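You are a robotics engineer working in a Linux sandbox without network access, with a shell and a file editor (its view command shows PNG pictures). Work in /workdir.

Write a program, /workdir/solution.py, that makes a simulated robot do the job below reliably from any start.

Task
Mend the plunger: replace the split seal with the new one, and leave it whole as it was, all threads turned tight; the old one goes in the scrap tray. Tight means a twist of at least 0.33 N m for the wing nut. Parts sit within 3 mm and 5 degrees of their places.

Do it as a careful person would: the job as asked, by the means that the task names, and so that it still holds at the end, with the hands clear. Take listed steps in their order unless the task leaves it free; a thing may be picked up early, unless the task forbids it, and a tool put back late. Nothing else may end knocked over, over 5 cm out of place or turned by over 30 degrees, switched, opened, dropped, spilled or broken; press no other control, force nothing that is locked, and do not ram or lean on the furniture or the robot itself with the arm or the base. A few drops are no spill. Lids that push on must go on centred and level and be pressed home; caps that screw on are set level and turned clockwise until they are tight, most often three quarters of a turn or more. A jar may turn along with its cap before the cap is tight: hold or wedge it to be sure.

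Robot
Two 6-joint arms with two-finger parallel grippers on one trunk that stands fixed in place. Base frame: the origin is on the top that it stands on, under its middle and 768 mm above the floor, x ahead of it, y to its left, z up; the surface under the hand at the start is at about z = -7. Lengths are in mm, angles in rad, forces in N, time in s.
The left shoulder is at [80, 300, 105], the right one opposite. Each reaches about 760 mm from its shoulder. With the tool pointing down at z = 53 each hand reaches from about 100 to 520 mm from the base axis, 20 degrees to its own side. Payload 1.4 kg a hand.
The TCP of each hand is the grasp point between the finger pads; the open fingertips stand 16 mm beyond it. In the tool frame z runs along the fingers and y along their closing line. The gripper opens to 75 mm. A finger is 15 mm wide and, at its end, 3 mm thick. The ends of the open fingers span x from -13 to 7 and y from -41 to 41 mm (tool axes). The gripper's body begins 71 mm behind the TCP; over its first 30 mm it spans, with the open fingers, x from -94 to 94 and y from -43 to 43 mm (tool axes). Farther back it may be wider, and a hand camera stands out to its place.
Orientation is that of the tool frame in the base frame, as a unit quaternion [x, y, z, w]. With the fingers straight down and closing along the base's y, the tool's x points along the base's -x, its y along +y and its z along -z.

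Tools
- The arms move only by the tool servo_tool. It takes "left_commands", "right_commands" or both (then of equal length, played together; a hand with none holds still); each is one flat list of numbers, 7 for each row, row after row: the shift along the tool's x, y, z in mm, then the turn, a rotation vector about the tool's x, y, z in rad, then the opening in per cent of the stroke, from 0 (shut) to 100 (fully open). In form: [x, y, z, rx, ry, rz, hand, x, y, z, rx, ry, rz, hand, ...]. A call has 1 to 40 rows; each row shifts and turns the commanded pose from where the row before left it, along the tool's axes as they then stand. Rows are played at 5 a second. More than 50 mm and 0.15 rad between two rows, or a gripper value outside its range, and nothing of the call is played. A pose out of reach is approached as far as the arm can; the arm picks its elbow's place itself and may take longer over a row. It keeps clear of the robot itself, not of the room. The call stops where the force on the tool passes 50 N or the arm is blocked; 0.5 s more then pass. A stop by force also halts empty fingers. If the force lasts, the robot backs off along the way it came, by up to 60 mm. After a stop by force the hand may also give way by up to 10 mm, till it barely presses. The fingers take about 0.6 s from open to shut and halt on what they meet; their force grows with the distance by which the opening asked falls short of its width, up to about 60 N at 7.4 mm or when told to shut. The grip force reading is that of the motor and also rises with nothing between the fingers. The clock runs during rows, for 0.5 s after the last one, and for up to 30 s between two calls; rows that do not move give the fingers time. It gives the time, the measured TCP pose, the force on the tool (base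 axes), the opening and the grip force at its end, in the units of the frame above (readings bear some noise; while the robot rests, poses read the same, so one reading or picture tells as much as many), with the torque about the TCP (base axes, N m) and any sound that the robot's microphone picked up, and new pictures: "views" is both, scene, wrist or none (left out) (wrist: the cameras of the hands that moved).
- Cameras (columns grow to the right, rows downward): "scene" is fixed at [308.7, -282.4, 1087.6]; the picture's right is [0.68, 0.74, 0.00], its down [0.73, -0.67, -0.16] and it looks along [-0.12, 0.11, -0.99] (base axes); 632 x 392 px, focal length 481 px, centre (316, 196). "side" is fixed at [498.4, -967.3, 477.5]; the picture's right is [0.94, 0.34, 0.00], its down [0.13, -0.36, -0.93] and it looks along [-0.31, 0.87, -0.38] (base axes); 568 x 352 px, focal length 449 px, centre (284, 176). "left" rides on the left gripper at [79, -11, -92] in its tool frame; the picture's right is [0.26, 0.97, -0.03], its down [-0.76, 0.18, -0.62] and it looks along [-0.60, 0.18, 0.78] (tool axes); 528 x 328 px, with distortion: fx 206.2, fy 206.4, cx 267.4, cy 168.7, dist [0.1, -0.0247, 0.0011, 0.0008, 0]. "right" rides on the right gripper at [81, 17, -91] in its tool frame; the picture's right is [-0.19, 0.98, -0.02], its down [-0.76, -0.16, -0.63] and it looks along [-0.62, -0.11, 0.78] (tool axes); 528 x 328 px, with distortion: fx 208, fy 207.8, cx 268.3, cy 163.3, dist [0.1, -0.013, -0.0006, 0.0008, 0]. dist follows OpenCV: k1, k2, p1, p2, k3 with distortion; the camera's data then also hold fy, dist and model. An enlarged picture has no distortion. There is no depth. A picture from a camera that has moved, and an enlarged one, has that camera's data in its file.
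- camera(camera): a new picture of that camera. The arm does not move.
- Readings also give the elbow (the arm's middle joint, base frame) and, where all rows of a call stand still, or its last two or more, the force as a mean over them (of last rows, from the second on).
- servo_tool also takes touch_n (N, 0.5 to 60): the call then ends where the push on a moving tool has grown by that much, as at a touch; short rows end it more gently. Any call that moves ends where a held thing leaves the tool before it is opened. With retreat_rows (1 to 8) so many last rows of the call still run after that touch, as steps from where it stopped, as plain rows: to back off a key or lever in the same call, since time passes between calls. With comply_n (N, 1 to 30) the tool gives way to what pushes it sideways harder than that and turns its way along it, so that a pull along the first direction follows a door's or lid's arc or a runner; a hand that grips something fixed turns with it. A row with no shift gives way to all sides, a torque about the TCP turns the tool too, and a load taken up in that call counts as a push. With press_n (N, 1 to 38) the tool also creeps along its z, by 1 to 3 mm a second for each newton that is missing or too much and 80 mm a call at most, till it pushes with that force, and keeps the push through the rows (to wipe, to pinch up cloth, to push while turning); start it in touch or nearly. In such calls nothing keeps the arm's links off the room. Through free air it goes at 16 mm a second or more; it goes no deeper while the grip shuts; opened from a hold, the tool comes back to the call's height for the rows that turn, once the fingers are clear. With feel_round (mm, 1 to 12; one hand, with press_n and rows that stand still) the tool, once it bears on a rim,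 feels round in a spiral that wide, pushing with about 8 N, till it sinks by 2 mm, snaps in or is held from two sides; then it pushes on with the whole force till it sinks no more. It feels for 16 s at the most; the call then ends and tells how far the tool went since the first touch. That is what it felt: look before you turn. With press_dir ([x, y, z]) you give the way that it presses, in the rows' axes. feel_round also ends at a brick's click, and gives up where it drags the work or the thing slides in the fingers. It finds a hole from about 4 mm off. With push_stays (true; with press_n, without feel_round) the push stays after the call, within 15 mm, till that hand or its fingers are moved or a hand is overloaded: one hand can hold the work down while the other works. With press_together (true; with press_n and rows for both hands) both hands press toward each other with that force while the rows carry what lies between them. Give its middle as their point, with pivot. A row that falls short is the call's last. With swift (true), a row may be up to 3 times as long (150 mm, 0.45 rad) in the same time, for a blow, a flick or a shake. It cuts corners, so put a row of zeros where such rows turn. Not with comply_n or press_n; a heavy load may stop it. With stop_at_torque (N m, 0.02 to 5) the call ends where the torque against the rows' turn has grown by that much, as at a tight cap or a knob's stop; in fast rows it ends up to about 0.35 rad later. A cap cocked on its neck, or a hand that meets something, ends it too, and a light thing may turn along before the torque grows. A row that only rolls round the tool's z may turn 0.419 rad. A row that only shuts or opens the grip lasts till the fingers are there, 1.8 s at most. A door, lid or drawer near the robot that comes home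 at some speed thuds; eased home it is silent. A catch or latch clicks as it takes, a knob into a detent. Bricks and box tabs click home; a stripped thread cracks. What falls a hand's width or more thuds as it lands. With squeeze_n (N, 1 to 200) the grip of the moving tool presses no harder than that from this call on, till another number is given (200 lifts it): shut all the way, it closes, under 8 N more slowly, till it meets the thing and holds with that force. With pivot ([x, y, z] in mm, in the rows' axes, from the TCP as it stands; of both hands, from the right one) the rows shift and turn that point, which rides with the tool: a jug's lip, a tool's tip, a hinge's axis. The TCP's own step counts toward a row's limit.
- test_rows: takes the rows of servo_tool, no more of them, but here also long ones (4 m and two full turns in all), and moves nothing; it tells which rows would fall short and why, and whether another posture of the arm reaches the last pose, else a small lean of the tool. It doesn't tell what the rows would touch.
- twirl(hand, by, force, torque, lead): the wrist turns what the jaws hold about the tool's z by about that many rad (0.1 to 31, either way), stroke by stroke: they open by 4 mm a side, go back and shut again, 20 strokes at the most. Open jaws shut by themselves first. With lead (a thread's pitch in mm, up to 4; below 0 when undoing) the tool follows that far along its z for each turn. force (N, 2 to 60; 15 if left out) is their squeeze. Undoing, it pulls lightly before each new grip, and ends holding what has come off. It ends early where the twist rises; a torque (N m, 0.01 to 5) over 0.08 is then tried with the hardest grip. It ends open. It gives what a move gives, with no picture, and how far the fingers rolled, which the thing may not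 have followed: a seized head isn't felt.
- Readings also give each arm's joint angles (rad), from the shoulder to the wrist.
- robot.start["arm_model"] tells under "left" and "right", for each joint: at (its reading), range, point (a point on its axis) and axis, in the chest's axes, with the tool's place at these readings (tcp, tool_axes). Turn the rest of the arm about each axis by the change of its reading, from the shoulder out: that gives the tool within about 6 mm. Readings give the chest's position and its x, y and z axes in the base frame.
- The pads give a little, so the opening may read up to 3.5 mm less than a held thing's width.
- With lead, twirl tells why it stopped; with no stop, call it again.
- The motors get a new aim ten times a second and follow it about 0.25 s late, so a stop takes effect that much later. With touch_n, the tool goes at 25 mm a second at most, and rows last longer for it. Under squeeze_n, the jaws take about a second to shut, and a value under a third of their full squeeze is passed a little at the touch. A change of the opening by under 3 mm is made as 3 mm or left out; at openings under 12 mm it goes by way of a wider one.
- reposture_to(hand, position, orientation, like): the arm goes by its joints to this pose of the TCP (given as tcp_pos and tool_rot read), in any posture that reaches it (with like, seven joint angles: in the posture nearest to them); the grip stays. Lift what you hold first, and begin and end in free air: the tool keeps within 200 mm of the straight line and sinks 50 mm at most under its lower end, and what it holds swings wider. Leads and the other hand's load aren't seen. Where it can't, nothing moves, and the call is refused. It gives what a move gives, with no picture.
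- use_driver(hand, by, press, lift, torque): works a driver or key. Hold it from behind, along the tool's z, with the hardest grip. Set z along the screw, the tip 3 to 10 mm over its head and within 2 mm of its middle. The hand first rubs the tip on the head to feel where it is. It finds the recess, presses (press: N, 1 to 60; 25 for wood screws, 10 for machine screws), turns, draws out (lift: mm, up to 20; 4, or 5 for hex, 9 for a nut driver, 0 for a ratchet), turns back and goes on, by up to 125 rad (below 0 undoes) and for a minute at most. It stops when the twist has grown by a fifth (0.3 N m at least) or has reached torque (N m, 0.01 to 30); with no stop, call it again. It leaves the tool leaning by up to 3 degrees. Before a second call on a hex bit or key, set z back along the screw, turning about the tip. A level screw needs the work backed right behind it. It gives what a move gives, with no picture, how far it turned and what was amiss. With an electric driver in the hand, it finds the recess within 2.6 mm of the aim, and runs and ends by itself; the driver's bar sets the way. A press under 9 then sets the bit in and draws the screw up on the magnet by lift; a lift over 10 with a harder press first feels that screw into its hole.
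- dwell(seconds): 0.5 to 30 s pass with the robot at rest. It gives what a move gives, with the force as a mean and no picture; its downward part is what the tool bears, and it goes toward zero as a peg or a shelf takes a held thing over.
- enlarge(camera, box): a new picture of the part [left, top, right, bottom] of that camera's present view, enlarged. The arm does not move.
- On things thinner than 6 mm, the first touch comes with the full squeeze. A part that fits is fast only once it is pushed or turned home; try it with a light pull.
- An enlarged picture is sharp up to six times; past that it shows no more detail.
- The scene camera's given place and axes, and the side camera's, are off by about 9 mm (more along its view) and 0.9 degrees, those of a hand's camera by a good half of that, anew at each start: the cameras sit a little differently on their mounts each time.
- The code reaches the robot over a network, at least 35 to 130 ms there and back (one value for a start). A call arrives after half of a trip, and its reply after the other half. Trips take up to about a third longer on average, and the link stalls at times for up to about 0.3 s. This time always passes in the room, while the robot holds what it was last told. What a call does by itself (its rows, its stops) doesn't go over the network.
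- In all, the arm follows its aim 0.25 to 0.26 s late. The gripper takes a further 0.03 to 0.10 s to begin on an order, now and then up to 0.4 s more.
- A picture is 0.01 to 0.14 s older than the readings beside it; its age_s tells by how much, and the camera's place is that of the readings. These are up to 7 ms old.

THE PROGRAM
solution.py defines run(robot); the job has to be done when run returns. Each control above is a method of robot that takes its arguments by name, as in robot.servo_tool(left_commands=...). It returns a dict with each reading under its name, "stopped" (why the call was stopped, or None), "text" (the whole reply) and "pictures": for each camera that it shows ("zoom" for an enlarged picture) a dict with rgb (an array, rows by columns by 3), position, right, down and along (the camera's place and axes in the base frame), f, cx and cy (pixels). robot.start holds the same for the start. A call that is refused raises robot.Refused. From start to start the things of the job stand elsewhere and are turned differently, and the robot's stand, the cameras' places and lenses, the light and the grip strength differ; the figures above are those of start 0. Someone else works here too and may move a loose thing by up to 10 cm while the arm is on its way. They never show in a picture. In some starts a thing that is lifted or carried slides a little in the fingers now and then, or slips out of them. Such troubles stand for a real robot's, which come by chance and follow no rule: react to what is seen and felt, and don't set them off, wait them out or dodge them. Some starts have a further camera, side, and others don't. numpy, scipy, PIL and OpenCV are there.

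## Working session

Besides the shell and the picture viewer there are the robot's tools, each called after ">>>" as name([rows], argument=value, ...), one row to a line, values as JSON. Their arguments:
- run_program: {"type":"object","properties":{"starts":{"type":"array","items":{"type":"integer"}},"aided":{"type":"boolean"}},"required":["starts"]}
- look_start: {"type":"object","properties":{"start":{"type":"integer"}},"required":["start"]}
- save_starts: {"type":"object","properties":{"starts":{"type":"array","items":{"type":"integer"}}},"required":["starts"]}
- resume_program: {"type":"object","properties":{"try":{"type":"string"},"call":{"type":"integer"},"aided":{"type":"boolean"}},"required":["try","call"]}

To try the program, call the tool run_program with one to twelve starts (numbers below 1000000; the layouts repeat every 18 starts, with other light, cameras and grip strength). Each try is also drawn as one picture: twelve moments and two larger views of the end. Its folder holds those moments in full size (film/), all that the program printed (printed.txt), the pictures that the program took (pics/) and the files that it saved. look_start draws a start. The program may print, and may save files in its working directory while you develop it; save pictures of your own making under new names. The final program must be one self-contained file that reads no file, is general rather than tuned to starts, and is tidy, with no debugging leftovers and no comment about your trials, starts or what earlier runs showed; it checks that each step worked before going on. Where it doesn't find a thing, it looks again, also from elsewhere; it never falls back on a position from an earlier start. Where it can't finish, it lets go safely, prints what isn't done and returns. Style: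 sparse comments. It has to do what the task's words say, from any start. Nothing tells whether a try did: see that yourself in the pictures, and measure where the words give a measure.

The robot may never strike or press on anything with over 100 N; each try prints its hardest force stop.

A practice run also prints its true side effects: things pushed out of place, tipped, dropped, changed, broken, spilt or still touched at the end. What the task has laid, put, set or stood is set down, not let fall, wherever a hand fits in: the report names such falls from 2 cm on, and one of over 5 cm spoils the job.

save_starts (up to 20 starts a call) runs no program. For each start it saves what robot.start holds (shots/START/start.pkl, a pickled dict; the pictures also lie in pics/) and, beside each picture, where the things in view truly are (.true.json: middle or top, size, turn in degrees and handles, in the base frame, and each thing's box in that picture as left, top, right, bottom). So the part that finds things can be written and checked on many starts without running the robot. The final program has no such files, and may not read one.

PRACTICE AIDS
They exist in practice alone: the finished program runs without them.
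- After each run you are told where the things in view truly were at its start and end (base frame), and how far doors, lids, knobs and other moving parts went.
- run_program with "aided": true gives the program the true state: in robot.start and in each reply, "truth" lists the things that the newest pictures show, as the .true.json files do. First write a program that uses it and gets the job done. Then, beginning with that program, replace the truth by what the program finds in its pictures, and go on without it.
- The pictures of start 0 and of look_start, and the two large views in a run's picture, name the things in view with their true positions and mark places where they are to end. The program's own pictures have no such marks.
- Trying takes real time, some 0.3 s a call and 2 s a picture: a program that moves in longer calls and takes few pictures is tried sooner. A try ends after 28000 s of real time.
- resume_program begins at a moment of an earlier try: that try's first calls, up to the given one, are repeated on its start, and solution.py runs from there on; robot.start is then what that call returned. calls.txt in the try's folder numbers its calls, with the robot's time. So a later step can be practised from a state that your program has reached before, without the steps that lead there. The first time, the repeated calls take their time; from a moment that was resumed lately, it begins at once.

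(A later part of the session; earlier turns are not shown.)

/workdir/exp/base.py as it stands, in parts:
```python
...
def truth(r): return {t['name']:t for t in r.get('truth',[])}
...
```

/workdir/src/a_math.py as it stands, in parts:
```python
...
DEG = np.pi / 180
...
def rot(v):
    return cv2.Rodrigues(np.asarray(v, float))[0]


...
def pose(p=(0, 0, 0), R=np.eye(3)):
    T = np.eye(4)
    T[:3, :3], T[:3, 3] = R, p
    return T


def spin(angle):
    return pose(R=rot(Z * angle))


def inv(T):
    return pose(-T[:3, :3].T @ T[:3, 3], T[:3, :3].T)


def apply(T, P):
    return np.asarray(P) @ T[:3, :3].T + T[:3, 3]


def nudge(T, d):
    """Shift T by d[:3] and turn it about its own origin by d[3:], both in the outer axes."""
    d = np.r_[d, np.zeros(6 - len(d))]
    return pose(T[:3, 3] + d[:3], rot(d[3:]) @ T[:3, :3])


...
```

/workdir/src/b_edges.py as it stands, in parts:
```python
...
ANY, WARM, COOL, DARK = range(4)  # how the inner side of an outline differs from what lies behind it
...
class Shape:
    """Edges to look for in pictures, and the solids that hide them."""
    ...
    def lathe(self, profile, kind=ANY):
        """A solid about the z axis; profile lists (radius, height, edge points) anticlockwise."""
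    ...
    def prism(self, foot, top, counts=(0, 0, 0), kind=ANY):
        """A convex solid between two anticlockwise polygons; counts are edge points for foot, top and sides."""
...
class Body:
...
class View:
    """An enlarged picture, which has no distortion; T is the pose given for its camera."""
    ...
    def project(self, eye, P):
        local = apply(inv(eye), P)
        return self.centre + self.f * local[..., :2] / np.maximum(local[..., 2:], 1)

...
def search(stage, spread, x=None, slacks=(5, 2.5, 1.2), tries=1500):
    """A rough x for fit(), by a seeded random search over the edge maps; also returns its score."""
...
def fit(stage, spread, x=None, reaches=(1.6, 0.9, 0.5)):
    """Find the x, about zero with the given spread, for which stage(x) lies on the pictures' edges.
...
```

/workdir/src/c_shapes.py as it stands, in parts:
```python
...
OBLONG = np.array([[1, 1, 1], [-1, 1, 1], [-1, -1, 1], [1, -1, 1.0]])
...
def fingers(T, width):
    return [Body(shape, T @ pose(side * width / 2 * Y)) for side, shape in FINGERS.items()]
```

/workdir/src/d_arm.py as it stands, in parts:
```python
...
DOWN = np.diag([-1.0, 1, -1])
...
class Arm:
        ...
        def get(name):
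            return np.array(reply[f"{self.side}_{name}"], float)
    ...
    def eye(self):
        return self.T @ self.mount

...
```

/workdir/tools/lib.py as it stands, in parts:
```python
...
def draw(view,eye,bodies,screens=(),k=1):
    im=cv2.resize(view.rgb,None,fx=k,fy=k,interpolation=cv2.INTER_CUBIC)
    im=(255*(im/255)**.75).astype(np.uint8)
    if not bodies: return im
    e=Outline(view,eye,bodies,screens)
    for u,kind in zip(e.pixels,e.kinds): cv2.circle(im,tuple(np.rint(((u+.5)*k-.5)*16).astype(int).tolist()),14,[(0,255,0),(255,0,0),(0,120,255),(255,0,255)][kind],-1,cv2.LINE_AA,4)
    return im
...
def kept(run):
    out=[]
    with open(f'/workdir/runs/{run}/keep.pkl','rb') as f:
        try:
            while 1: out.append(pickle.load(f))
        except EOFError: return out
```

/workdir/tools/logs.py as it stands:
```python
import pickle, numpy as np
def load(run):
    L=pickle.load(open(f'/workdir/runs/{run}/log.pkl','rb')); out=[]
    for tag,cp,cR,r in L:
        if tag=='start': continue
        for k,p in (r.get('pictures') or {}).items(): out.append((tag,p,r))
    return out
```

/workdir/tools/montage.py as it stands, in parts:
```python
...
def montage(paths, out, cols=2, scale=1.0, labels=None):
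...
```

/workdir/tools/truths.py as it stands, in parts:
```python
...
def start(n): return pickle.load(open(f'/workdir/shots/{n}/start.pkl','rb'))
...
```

View /workdir/view/m.png

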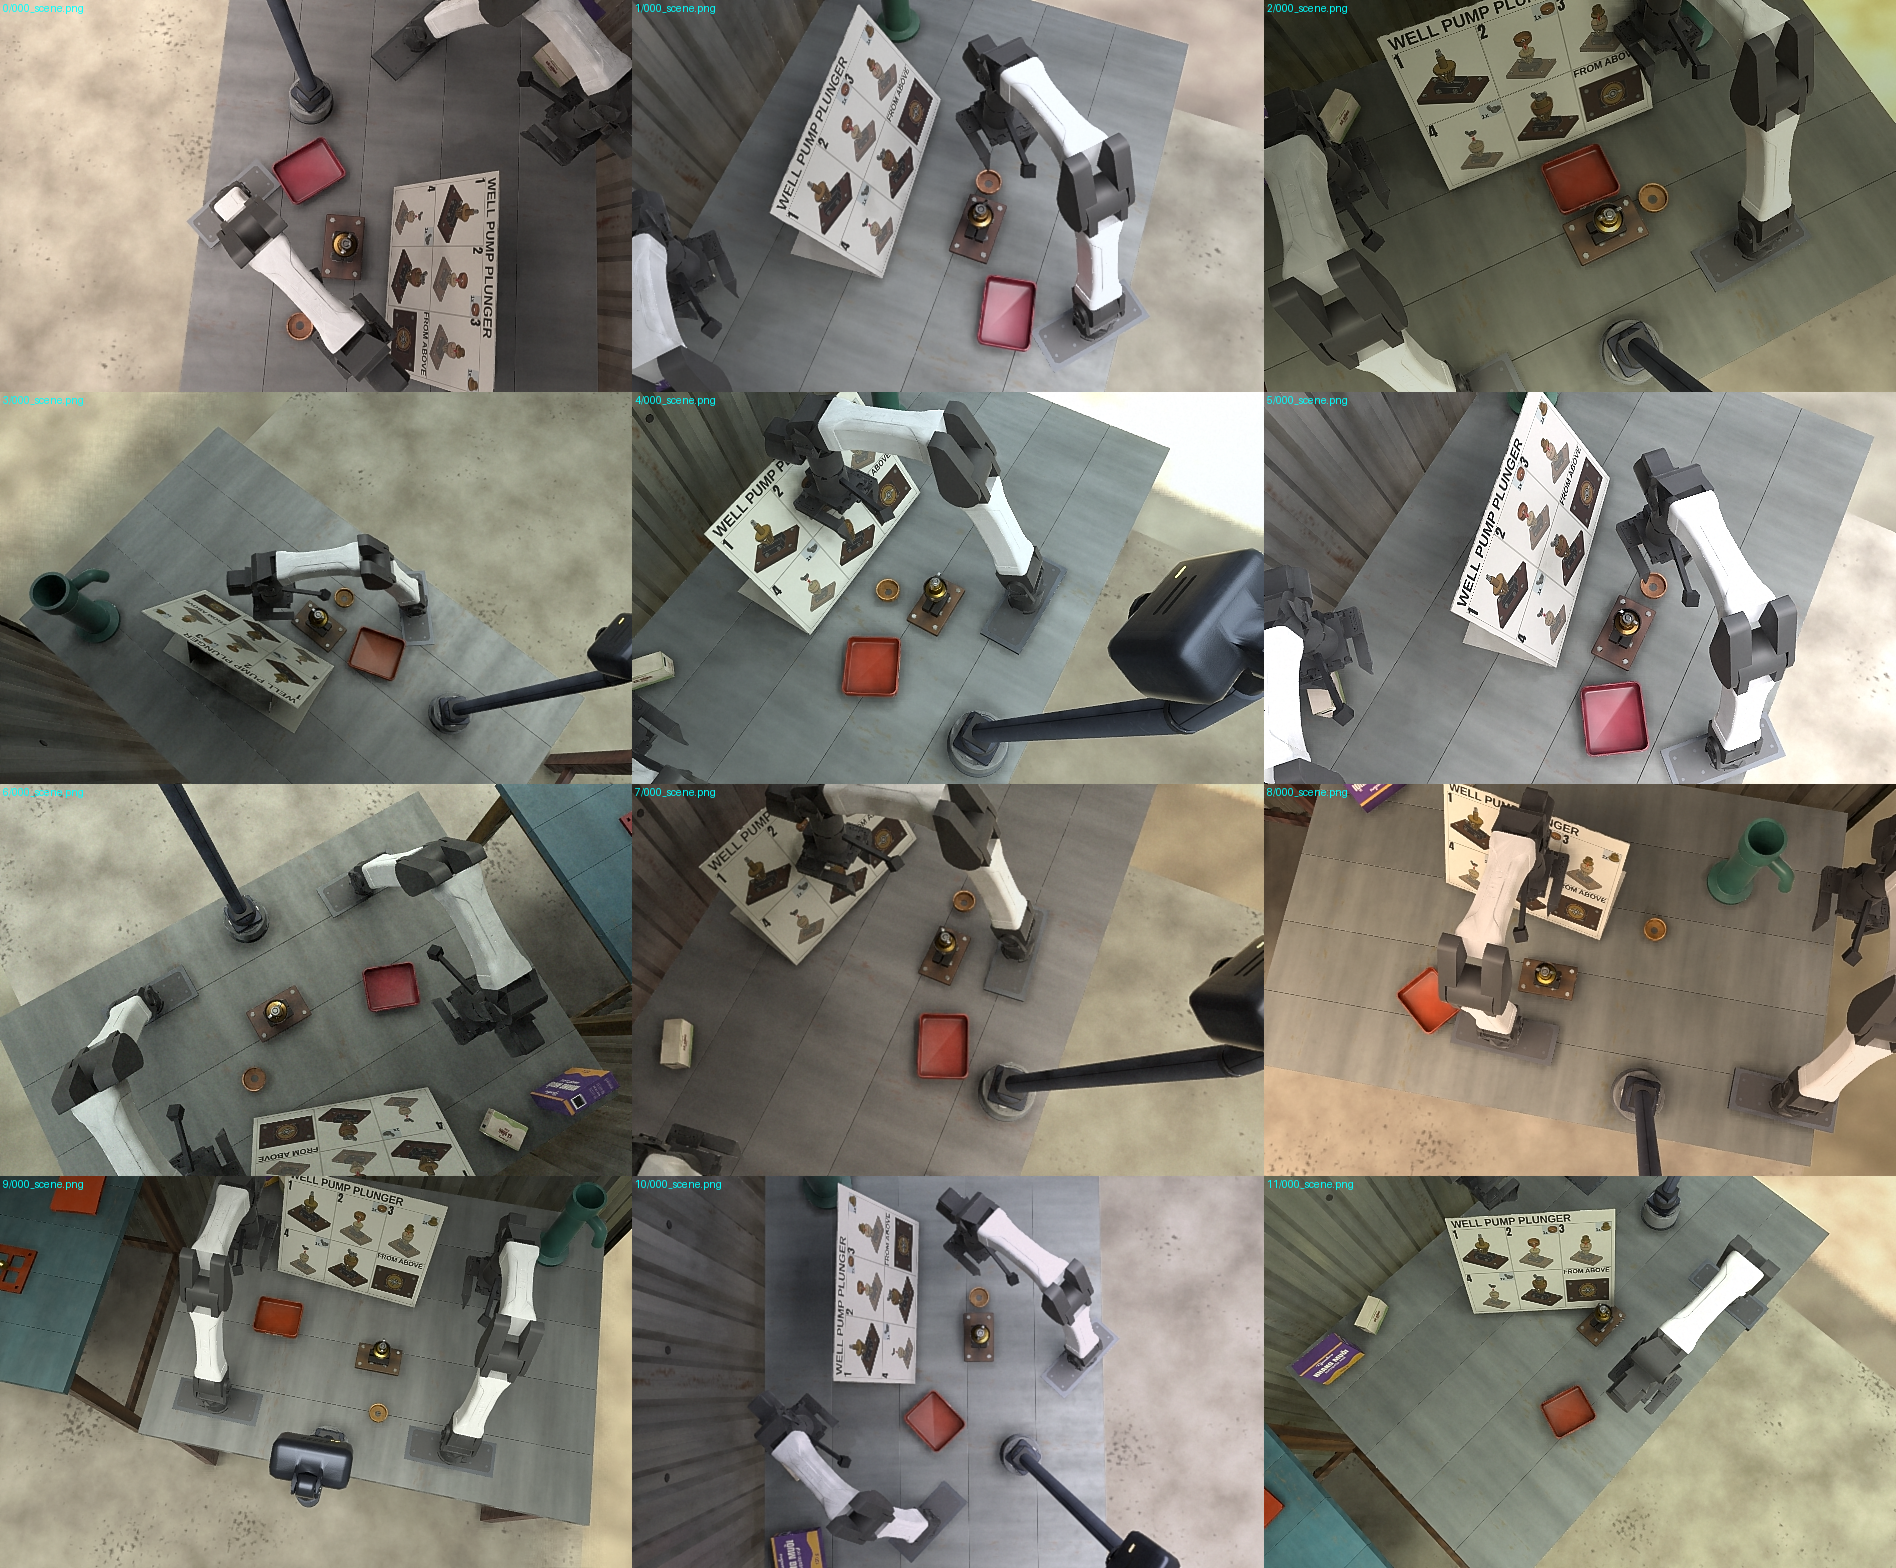

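View /workdir/view/m2.png

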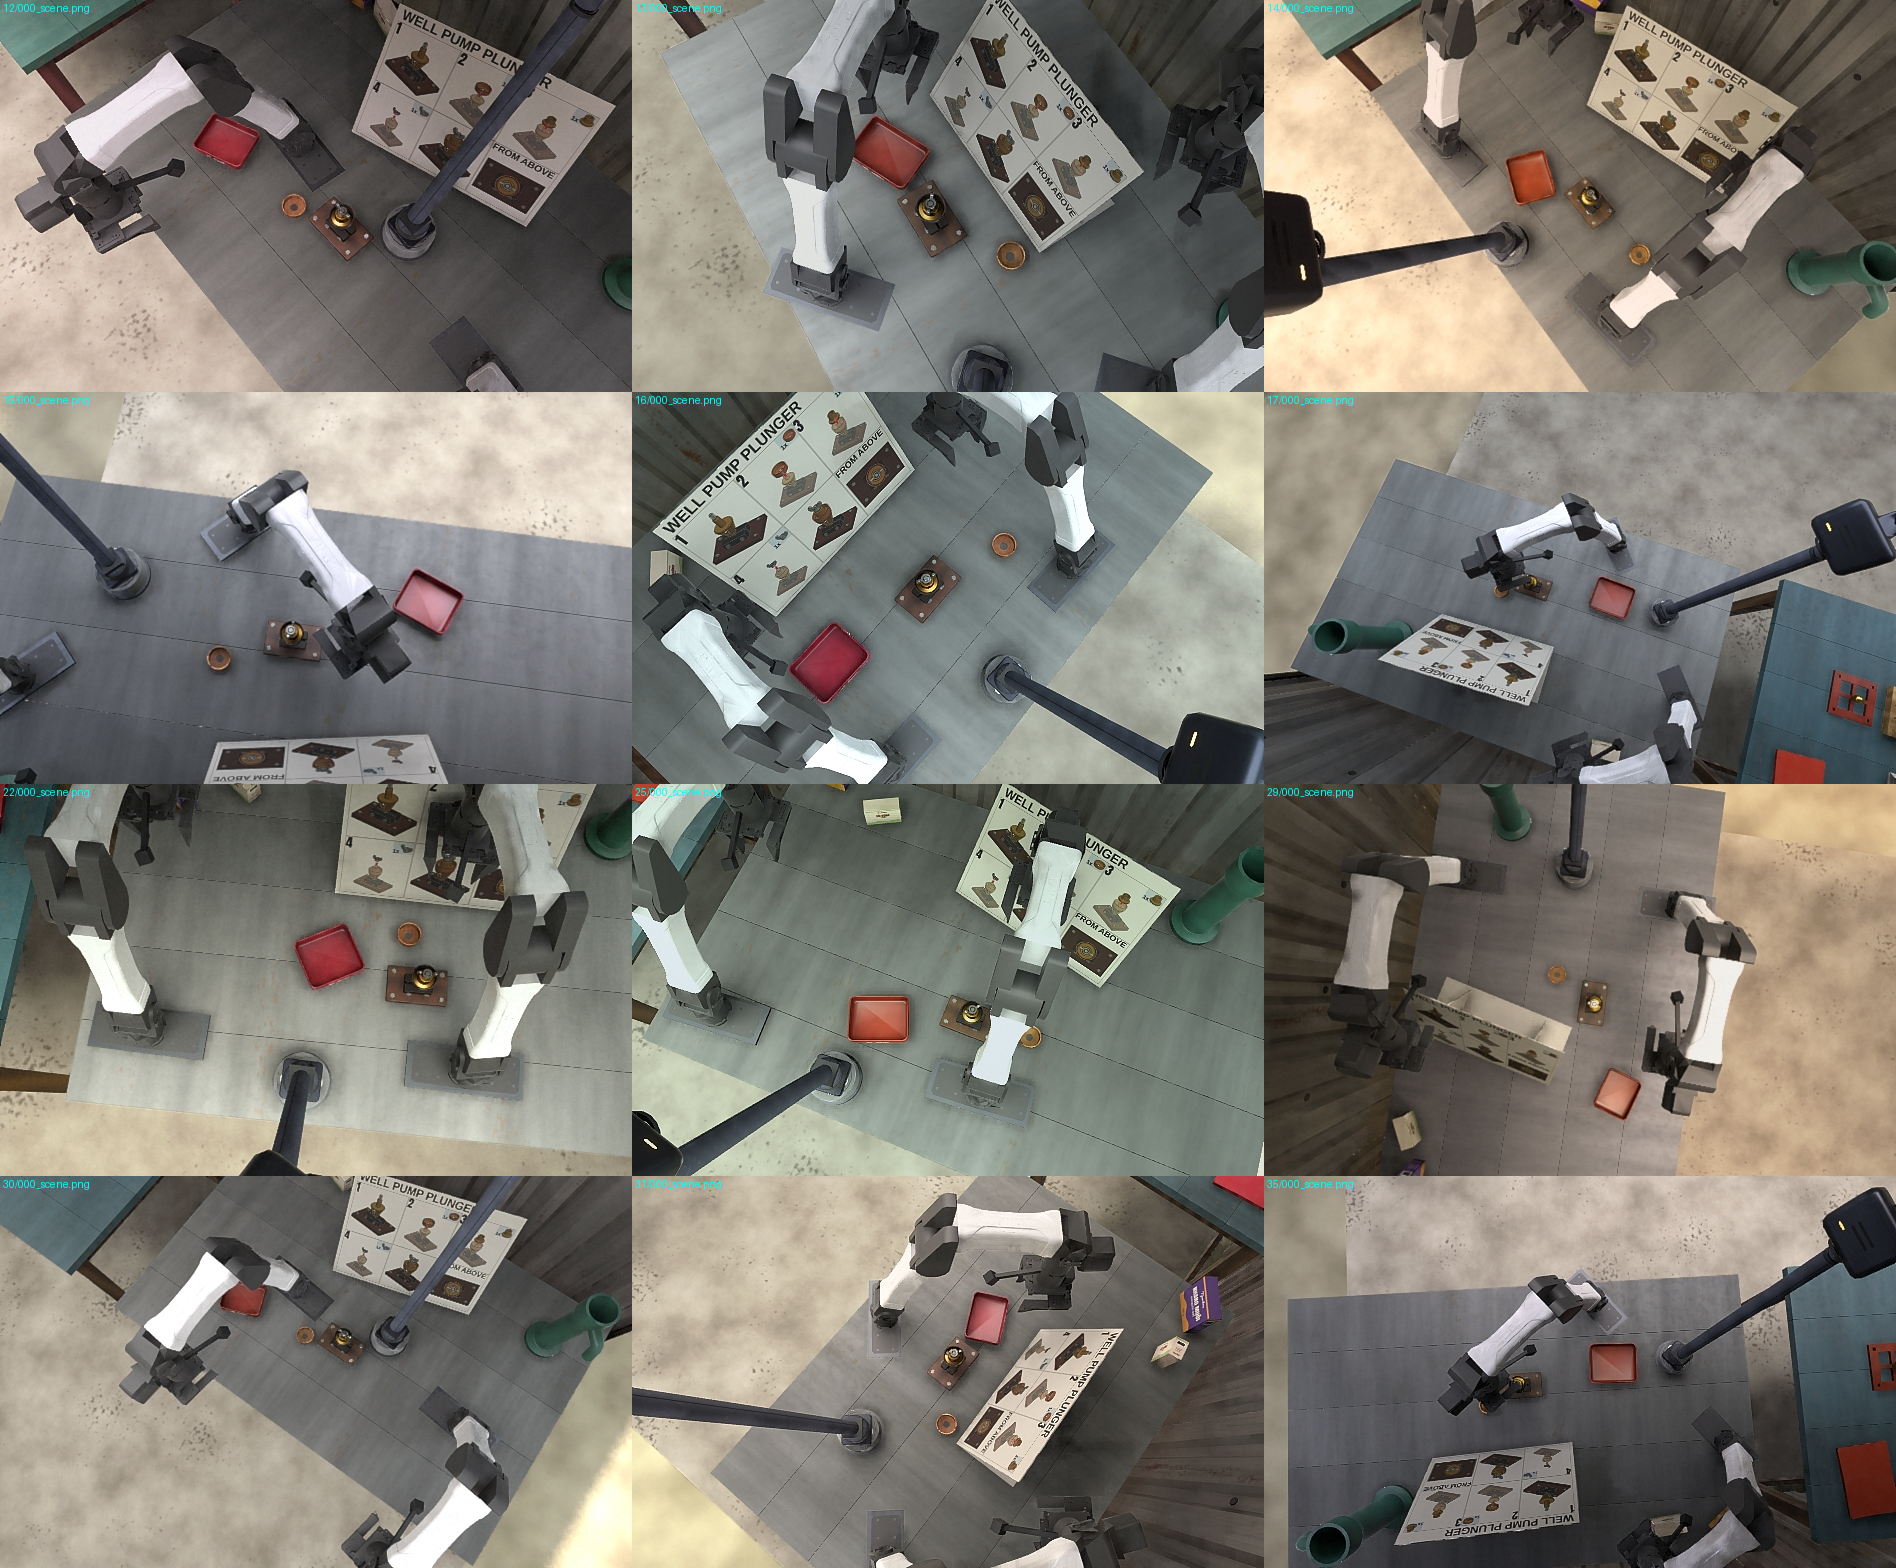

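```bash
cd /workdir && cat tools/dims.py | head -50; export OMP_NUM_THREADS=1; python3 - <<'EOF'
exec(open('/workdir/tools/lib.py').read())
K=kept('010_start14'); K2=kept('010_start16')
print([(t,c) for t,c,k in K]); print([(t,c) for t,c,k in K2][:22])
ims=[k['pic']['rgb'] for t,c,k in K if c in (173,218,199)]+[k['pic']['rgb'] for t,c,k in K2 if t in('heldfol','heldnut','parkednut')][:3]
ims=[cv2.resize((255*(i[20:310,110:420]/255)**.7).astype(np.uint8),None,fx=2,fy=2,interpolation=cv2.INTER_CUBIC) for i in ims]
cv2.imwrite('view/m.png',np.vstack([np.hstack(ims[:3]),np.hstack(ims[3:])])[...,::-1])
EOF
```

```text
from lib import *
D0=dict(px=69,py=42,pz=8.5,bx=55.7,by=28.9,br=6.5,bz=12.5,jx=32.3,jy=21,jz=26,sr=27.8,sr0=26.3,si=25.2,s0=67.5,s1=84,fr=22.6,fz=76,br2=15,f1=96,hr=9.9,h1=11,hi=5.5,tr=4.2,tz=108.6,wt=2.6,
  w0x=8,w0z=1.5,w1x=15,w1z=3.5,w2x=21,w2z=11,w3x=22,w3z=16.5,w4x=19.5,w4z=19.5,w5x=15,w5z=19,w6x=8,w6z=10.5)
def shapes(d):
    D=d; d=type('D',(),d)
    b=Shape(); rect=np.array([[1,1,1],[-1,1,1],[-1,-1,1],[1,-1,1.]])
    b.prism(rect*[d.px,d.py,.5],rect*[d.px,d.py,d.pz],(24,24,0),WARM)
    a=np.arange(6)*np.pi/3; hx=d.br*np.c_[-np.sin(a),np.cos(a),0*a]
    for c in rect*[d.bx,d.by,0]: b.prism(c+hx+Z*(d.pz+.5),c+hx+Z*d.bz,(3,3,0),COOL)
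    b.prism(rect*[d.jx,d.jy,d.pz+.5],rect*[d.jx,d.jy,d.jz],(8,8,0),COOL)
    b.lathe([(0,27,0),(10,27,0),(11,40,0),(25,62,0),(25,67,0),(4,67,0),(d.tr,d.tz-2,0),(d.tr,d.tz,16),(0,d.tz,0)])
    s=Shape().lathe([(10,d.s0,0),(d.sr0,d.s0,40),(d.sr,d.s1,60),(d.si,d.s1,60),(d.sr0-2.5,d.s0+3,0),(10,d.s0+3,0)])
    s.lathe([(9,71,0),(d.fr,71,0),(d.fr,d.fz,48),(d.br2,d.fz,0),(d.br2,d.f1,40),(9,d.f1,0)],WARM)
    n=Shape().lathe([(d.hi,0,0),(d.hr,0,32),(d.hr,d.h1,32),(d.hi,d.h1,20)])
    w=np.array([[D[f'w{i}x'],0,D[f'w{i}z']] for i in range(7)])
    for sg in (1,-1): n.prism((w+Y*d.wt)*[sg,sg,1],(w-Y*d.wt)*[sg,sg,1],(4,4,3))
    return b,s,n
if __name__=='__main__':
  for n in map(int,sys.argv[1:]):
    T=truth(n); L=load(f'006_start{n}'); z0=T['new seal']['foot_top_z'][0]
    W=pose([*T['split seal']['centre'][:2],z0],rot(Z*DEG*T['split seal']['yaw']))
    s=sum(T['split seal']['size'][:2]+T['brass follower']['size'][:2])/(111+89); h=(T['brass follower']['foot_top_z'][1]-z0)/97
    ny=DEG*(T['wing nut']['yaw']-T['split seal']['yaw']); nz=T['wing nut']['foot_top_z'][0]-z0
    def bodies(sh,h=h,nz=nz): return [Body(sh[0],W,(s,s,h)),Body(sh[1],W,(s,s,h)),Body(sh[2],W@pose([0,0,nz])@spin(ny),(s,s,h))]
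    B=bodies(shapes(D0)); looks=[]; o=[]
    for i,(t,p,r) in enumerate(L):
        if t!='look': continue
        v=View(p); zs=[View(L[i+1][1]),View(L[i+2][1])]; eye=v.T; sp=[8,8,6,.05,.05,.04]
        t0=time.time();x,sc=search(lambda x:[(v,nudge(eye,x),B,())],sp); t1=time.time()
        x,met2,cnt=fit(lambda x:[(z,nudge(eye,x),B,()) for z in zs],sp,x); eye=nudge(eye,x)
        o.append(f'{sc:.2f}/{met2:.2f}')
        looks.append([zs,eye,r,v.T])
    print(*o,round(t1-t0,2),round(time.time()-t1,2))
    keys=[k for k in D0 if k not in('bx','w0x','w6x')]; D=dict(D0)
    for it in range(2):
        def stage(x):
            B=bodies(shapes({**D,**{k:D[k]+x[i] for i,k in enumerate(keys)}}),nz=nz+x[len(keys)])
            return [(z,nudge(l[1],x[len(keys)+1+6*j:][:6]),B,()) for j,l in enumerate(looks) for z in l[0]]
        x,met,cnt=fit(stage,[1]*(len(keys)+1)+[10,10,10,.05,.05,.05]*len(looks),reaches=(1.2,.8,.5) if it==0 else (.6,.5))
        D.update({k:D[k]+x[i] for i,k in enumerate(keys)}); nz+=x[len(keys)]
        for j,l in enumerate(looks): l[1]=nudge(l[1],x[len(keys)+1+6*j:][:6])
    print(n,round(s,3),round(h,3),round(met,2),round(nz/h,2),' '.join(f'{k}={v:.2f}' for k,v in D.items()))
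    B=bodies(shapes(D),nz=nz)
    montage([draw(looks[j][0][k],looks[j][1],B,k=1.5) for j,k in ((6,0),(6,1),(2,1),(15,1))],f'view/d{n}.png',2)
    pickle.dump([(l[1],{k:v for k,v in l[2].items() if k!='pictures'},l[3],W) for l in looks],open(f'view/eyes{n}.pkl','wb'))
[('z', 4), ('all', 5), ('all', 8), ('top', 9), ('all', 12), ('top', 13), ('all', 16), ('top', 17), ('heldnut', 141), ('parkednut', 154), ('all', 158), ('top', 159), ('gripfol', 164), ('heldfol', 173), ('parkedfol', 186), ('all', 190), ('top', 191), ('gripseal', 199), ('all', 213), ('top', 214), ('all', 217), ('top', 218), ('prenew', 223), ('heldnew', 229), ('all', 233), ('top', 234), ('overnew', 237), ('all', 256), ('top', 257), ('prefol', 261), ('heldfol', 266), ('all', 270), ('top', 271), ('overfol', 274), ('all', 292), ('top', 293), ('prenut', 297), ('heldnut', 302), ('all', 306), ('top', 307), ('overnut', 310), ('all', 320), ('top', 321), ('all', 346), ('top', 347), ('z', 350), ('all', 353), ('top', 354)]
[('z', 4), ('all', 5), ('all', 8), ('top', 9), ('all', 12), ('top', 13), ('all', 16), ('top', 17), ('heldnut', 110), ('parkednut', 123), ('all', 127), ('top', 128), ('gripfol', 133), ('heldfol', 142), ('parkedfol', 155), ('all', 159), ('top', 160), ('gripseal', 165), ('all', 179), ('top', 180), ('all', 183), ('top', 184)]
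```

View /workdir/view/m.png

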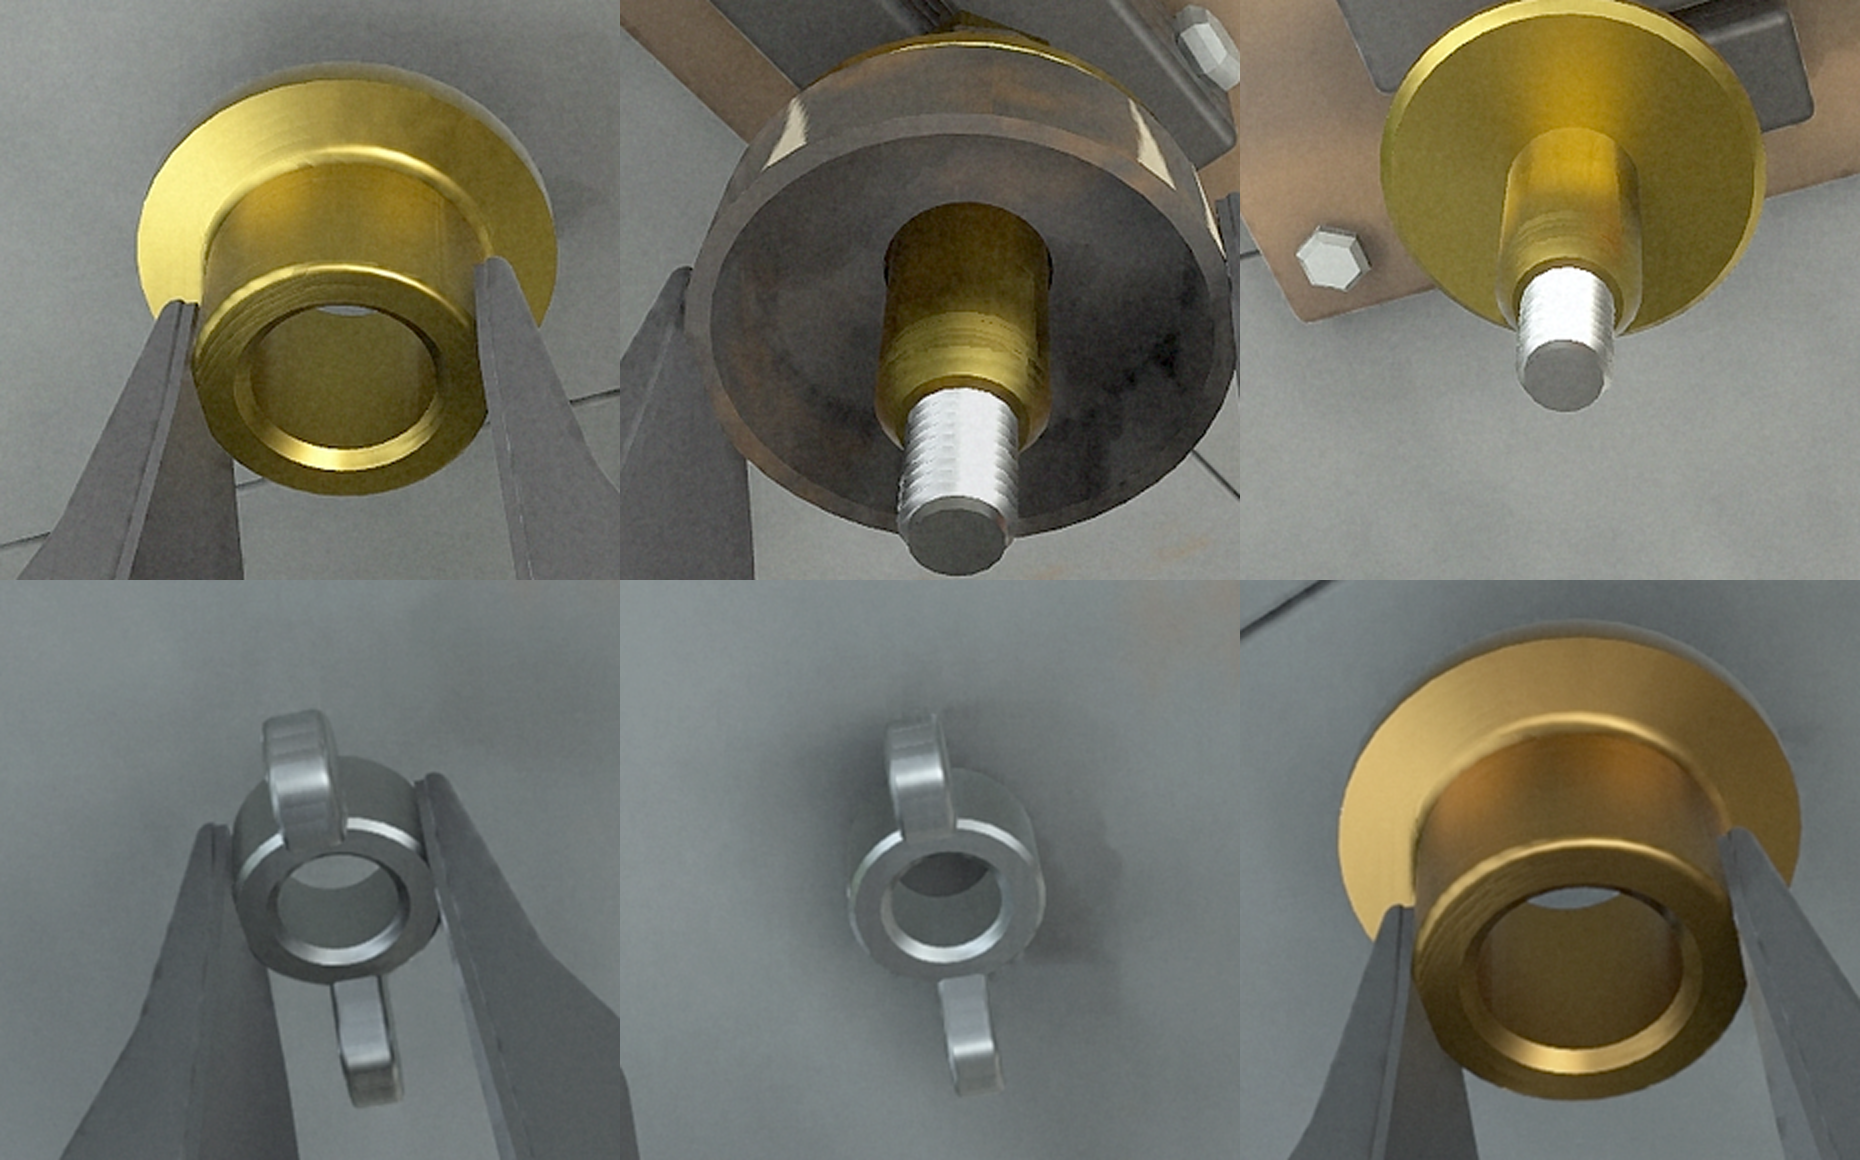

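```bash
cd /workdir && cat > tools/dims2.py <<'EOF'
exec(open('/workdir/tools/lib.py').read())
D0=dict(gr=25.5,gz=66.5,gr2=24.3,gz2=68,pr=8.3,pz=84,pt=5.8,ptz=92,tr=4.6,tz=108.4,tr2=4.1,tz2=109.1,
 sh=9.3,sf=3.5,sr0=26.4,sz0=1.4,sr=27.8,si=25.25,sz=16.2,
 fr=22.9,fz=3,fb=15,fbz=23.5,fc=10.3,ftz=25,fi=8.8,fiz=23.5,
 hr=10.15,h0=.4,h1=10.3,hc=6.7,h2=11,hi=5.5,h3=9.8)
def shapes(d):
    d=type('D',(),d)
    b=Shape().prism(OBLONG * [68.85, 41.9, 1.7], OBLONG * [68.85, 41.9, 10.5], (24, 24, 0), WARM)
    a = np.arange(6) * np.pi / 3; head = 6.15 * np.c_[-np.sin(a), np.cos(a), 0 * a]
    for bolt in OBLONG * [55.7, 28.85, 0]: b.prism(bolt + head + 12 * Z, bolt + head + 15.3 * Z, (3, 3, 0), COOL)
    b.prism(OBLONG * [31.6, 20.9, 11], OBLONG * [31.6, 20.9, 27.7], (8, 8, 0), COOL)
    b.lathe([(0,28,0),(10,28,0),(11,41,0),(d.gr,63,0),(d.gr,d.gz,48),(d.gr2,d.gz2,24),(d.pr,68,0),(d.pr,d.pz,1),(d.pt,d.ptz,0),(d.tr,d.ptz,0),(d.tr,d.tz,1),(d.tr2,d.tz2,16),(0,d.tz2,0)])
    s=Shape().lathe([(d.sh,0,0),(d.sr0,d.sz0,40),(d.sr,d.sz,60),(d.si,d.sz,60),(23.9,d.sf,0),(d.sh,d.sf,28)])
    f=Shape().lathe([(d.fi,0,0),(d.fr,0,0),(d.fr,d.fz,60),(d.fb,6,0),(d.fb,d.fbz,40),(d.fb-1,d.ftz,0),(d.fc,d.ftz,28),(d.fi,d.fiz,28)])
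    n=Shape().lathe([(d.hi,d.h0,0),(d.hr,d.h0,32),(d.hr,d.h1,32),(d.hr-.7,d.h2,0),(d.hc,d.h2,20),(d.hi,d.h3,20)])
    wing = np.array([(8, 0, 2), (16.7, 0, 4.7), (21.95, 0, 12.2), (21.3, 0, 16.1), (19.55, 0, 18.85), (13, 0, 19.05),(8, 0, 9)])
    for flip in ([1, 1, 1], [-1, -1, 1]): n.prism((wing + 2.45 * Y) * flip, (wing - 2.45 * Y) * flip, (4, 4, 3))
    return dict(stand=b,seal=s,fol=f,nut=n)
ims=[]
for run,pairs,singles in (('010_start14',(8,12,16,158,190,213,217,256),{154:'nut',173:'fol',186:'fol',223:'seal',229:'seal',261:'fol',302:'nut'}),('010_start16',(8,12,16,127,159),{110:'nut',123:'nut',142:'fol',155:'fol'})):
    K={c:(t,k) for t,c,k in kept(run)}; k=K[pairs[-1]][1]; sc=(k['s'],k['s'],k['h']); W=k['W']; S=shapes(D0); obs=[]
    T=K[8][1]['truth']; ny=DEG*(T['wing nut']['yaw']-T['split seal']['yaw'])
    seat=dict(stand=np.eye(4),seal=pose(Z*68*sc[2]),fol=pose(Z*71.9*sc[2]),nut=pose(Z*97*sc[2])@spin(ny))
    for c in pairs:
        k=K[c][1]; obs.append([[View(k['pic']),View(K[c+1][1]['pic'])],k['eye'],[(n,W@seat[n]) for n in ['stand']+k['on']],inv(k['eye'])@k['T'],k['w']])
    for c,n in singles.items():
        t,k=K[c]; d={154:41,186:53,223:52,261:68,123:40,155:53}.get(c,dict(nut=18,fol=31,seal=24)[n])
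        obs.append([[View(k['pic'])],k['eye'],[(n,k['T']@pose(Z*d,DOWN)@spin(-20*DEG*(run[-1]=='4')))],inv(k['eye'])@k['T'],k['w']])
    def sett(o,S,x):
        P=o[2][0][1]; M=nudge(P,x)@inv(P)
        return [(v,o[1],[Body(S[n],M@T,sc) for n,T in o[2]],fingers(o[1]@o[3],o[4])) for v in o[0]]
    sps=[[3,3,3,.01,.01,.1 if o[2][0][0]=='nut' else .01] for o in obs]; xs=[]
    for o,sp in zip(obs,sps):
        x,_=search(lambda x:sett(o,S,x)[:1],sp); xs.append(fit(lambda x:sett(o,S,x),sp,x)[0])
    keys=list(D0); n=len(keys)
    def stage(x):
        S=shapes({k:D0[k]+x[i] for i,k in enumerate(keys)}) if np.abs(x[:n]-stage.x).max()>0 else stage.S
        stage.x,stage.S=x[:n].copy(),S
        return [s for j,o in enumerate(obs) for s in sett(o,S,x[n+6*j:][:6])]
    stage.x=np.ones(n)
    x,met,cnt=fit(stage,[.7]*n+list(np.ravel(sps)),np.r_[np.zeros(n),np.ravel(xs)],reaches=(1.2,.8,.5,.4))
    print(run,round(met,2),' '.join(f'{k}={D0[k]+x[i]:.2f}' for i,k in enumerate(keys)))
    st=stage(x); ims+=[draw(*st[i])[:,80:450] for i in ((7,9,13,16,17,20) if run[-1]=='4' else (3,10,11,12))]
montage(ims,'view/m.png',5)
EOF
export OMP_NUM_THREADS=1; time python3 tools/dims2.py
```

```text
010_start14 0.83 gr=25.16 gz=66.19 gr2=23.51 gz2=68.11 pr=8.49 pz=83.54 pt=5.35 ptz=91.82 tr=5.36 tz=107.96 tr2=4.66 tz2=109.16 sh=9.02 sf=3.38 sr0=26.63 sz0=1.99 sr=27.79 si=25.27 sz=16.24 fr=22.79 fz=4.26 fb=14.89 fbz=24.19 fc=10.28 ftz=25.60 fi=9.11 fiz=23.47 hr=10.17 h0=0.29 h1=10.66 hc=6.74 h2=11.48 hi=5.70 h3=10.19
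010_start16 0.82 gr=25.87 gz=66.45 gr2=24.30 gz2=68.00 pr=8.46 pz=83.66 pt=5.22 ptz=91.78 tr=5.50 tz=108.32 tr2=4.64 tz2=108.74 sh=9.10 sf=3.53 sr0=26.81 sz0=1.58 sr=27.86 si=25.31 sz=15.93 fr=22.93 fz=3.87 fb=15.04 fbz=23.93 fc=10.24 ftz=25.44 fi=9.14 fiz=23.13 hr=10.25 h0=0.43 h1=10.76 hc=6.80 h2=11.69 hi=5.64 h3=10.49
real	0m17.870s
user	0m17.579s
sys	0m0.279s
```

View /workdir/view/m.png

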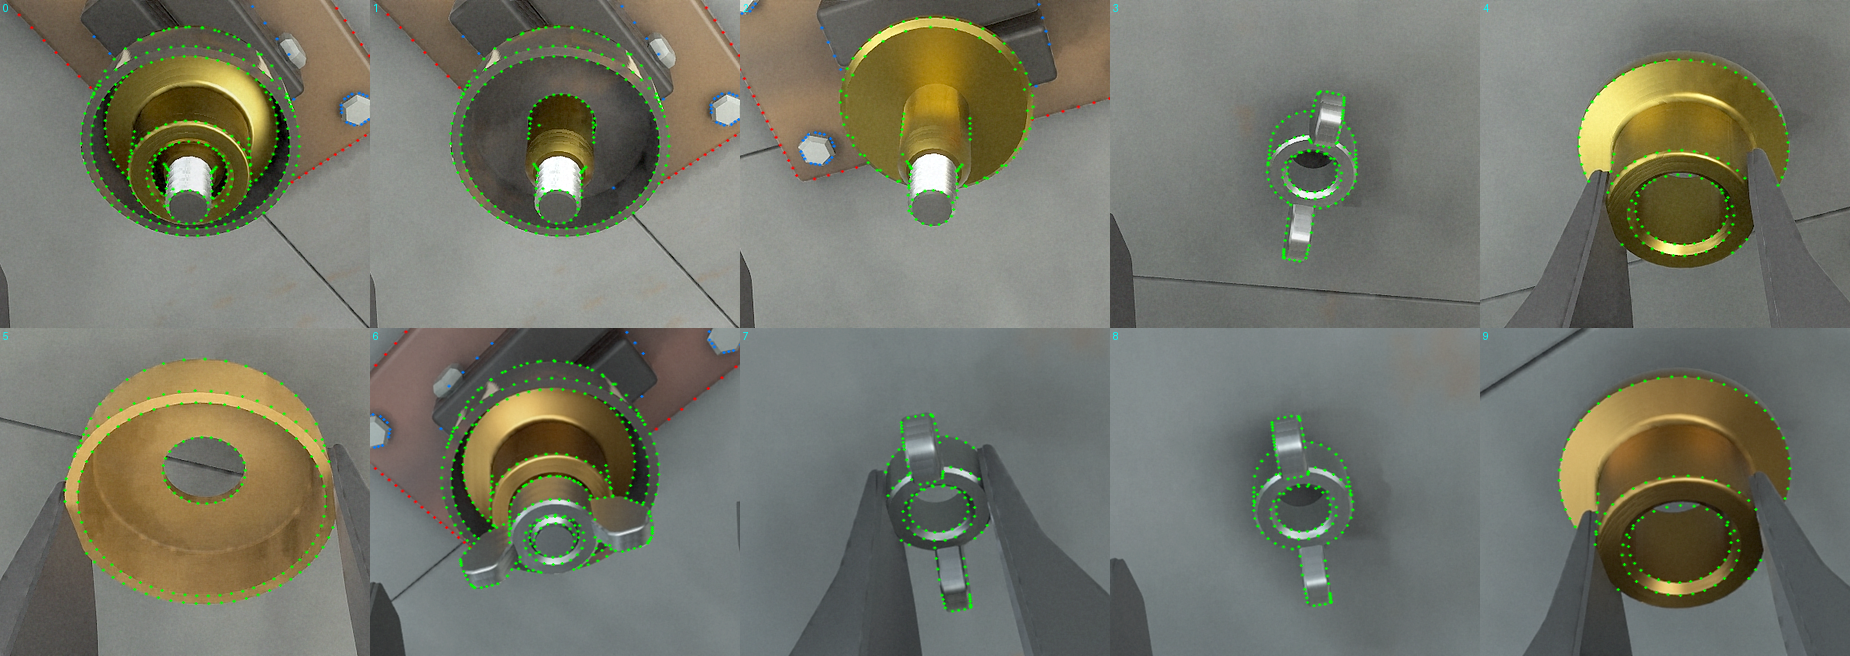

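```bash
cd /workdir && export OMP_NUM_THREADS=1; python3 - <<'EOF'
exec(open('/workdir/tools/lib.py').read())
ims=[]
for n in range(18):
    T={**truth(n+18),**truth(n)}; t=T['leaflet']; b=T.get('pump barrel',{}); tr=T['scrap tray']
    d=lambda k: [int(min(np.hypot(T[k]['centre'][0]-60,T[k]['centre'][1]-y) for y in (-300,300))),int(T[k]['foot_top_z'][1])] if k in T else None
    print(n,'leaf',[int(v) for v in t['size']],[int(v) for v in t['centre'][:2]],int(t['yaw']),'barrel',[int(v) for v in b.get('centre',[])[:2]],d('pump barrel'),'soap',d('soap box'),'coil',d('mosquito coil box'),'tray',[int(v) for v in tr['size']],T['pump scrap'].get('top',[0,0,0])[2]-tr['foot_top_z'][0])
for n in (1,10,13,14,16,12):
    t=truth(n)['leaflet']; v=View(start(n)['pictures']['scene']); w,dp,h=t['size']
    P=pose(t['centre'],rot(Z*DEG*t['yaw'])); u,k=np.meshgrid(np.linspace(-.6,.6,480),np.linspace(.6,-.6,360))
    px=v.project(v.T,apply(P,np.stack([u*w,k*dp,k*h],-1))); ims.append(cv2.remap(v.rgb,px.astype(np.float32),None,cv2.INTER_CUBIC))
montage(ims,'view/m.png',3)
EOF
```

```text
0 leaf [410, 200, 245] [497, -87] -48 barrel [] None soap [337, 47] coil [342, 124] tray [143, 111, 25] 4.0
1 leaf [431, 196, 266] [553, -62] -44 barrel [] None soap [438, 56] coil [314, 119] tray [133, 99, 26] 4.0
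2 leaf [438, 211, 272] [512, -70] -94 barrel [509, -465] [478, 284] soap [595, 51] coil [623, 33] tray [125, 109, 23] 3.0
3 leaf [433, 209, 272] [536, -181] -35 barrel [] None soap [345, 57] coil [201, 142] tray [134, 118, 27] 5.0
4 leaf [403, 187, 251] [479, -216] -90 barrel [569, -591] [586, 233] soap [544, 44] coil [507, 99] tray [112, 101, 23] 3.0
5 leaf [436, 195, 279] [550, -96] -34 barrel [] None soap [362, 60] coil [318, 125] tray [129, 117, 30] 5.0
6 leaf [411, 199, 245] [584, -58] -111 barrel [625, -525] [608, 247] soap [669, 27] coil [671, 122] tray [124, 104, 24] 4.0
7 leaf [399, 199, 231] [515, -340] -110 barrel [570, -699] [647, 249] soap [606, 44] coil [646, 104] tray [129, 99, 24] 4.0
8 leaf [365, 167, 231] [412, 318] -98 barrel [485, -124] [460, 228] soap [609, 43] coil None tray [115, 98, 22] 3.0
9 leaf [385, 169, 277] [519, 37] -95 barrel [653, -501] [626, 245] soap [633, 56] coil [660, 130] tray [120, 97, 24] 3.0
10 leaf [437, 203, 266] [555, -41] -48 barrel [] None soap [362, 100] coil [345, 35] tray [132, 114, 25] 4.0
11 leaf [375, 170, 229] [391, -91] 136 barrel [] None soap [709, 50] coil [853, 106] tray [114, 99, 24] 4.0Traceback (most recent call last):
  File "<stdin>", line 4, in <module>
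KeyError: 'leaflet'
```

View /workdir/view/m.png

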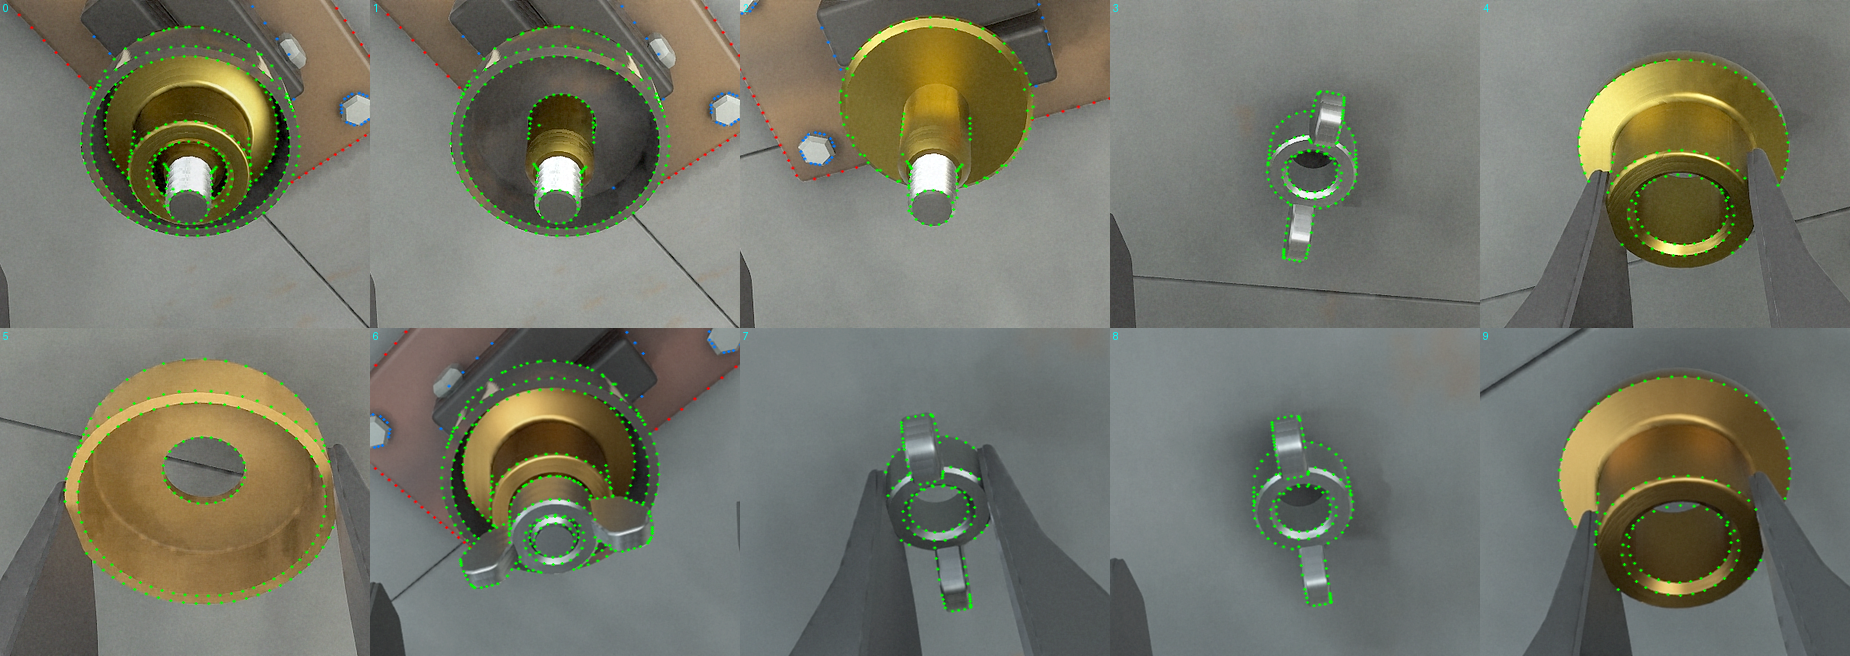

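```bash
cd /workdir && export OMP_NUM_THREADS=1; rm view/m.png; python3 - <<'EOF'
exec(open('/workdir/tools/lib.py').read())
ims=[]
for n in (1,10,13,14,16,9):
    t=truth(n)['leaflet']; v=View(start(n)['pictures']['scene']); w,dp,h=t['size']
    P=pose(t['centre'],rot(Z*DEG*t['yaw'])); u,k=np.meshgrid(np.linspace(-.6,.6,480),np.linspace(.6,-.6,360))
    px=v.project(v.T,apply(P,np.stack([u*w,k*dp,k*h],-1))); ims.append(cv2.remap(v.rgb,px.astype(np.float32),None,cv2.INTER_CUBIC))
montage(ims,'view/m.png',3)
for n in range(13,18):
    T={**truth(n+18),**truth(n)}; print(n,{k:[int(v) for v in T[k]['centre']] for k in ('leaflet','pump barrel','soap box','mosquito coil box') if k in T})
EOF
```

```text
13 {'leaflet': [419, 50, 120], 'pump barrel': [206, -398, 125], 'soap box': [778, 162, 42]}
14 {'leaflet': [534, -60, 116], 'pump barrel': [464, -580, 118], 'soap box': [618, 258, 22], 'mosquito coil box': [664, 386, 13]}
15 {'leaflet': [625, 84, 125], 'pump barrel': [244, -425, 120]}
16 {'leaflet': [591, 18, 132], 'pump barrel': [690, -442, 140], 'soap box': [714, 347, 28], 'mosquito coil box': [719, 523, 62]}
17 {'leaflet': [640, -71, 130], 'soap box': [365, 350, 26], 'mosquito coil box': [217, 463, 58]}
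```

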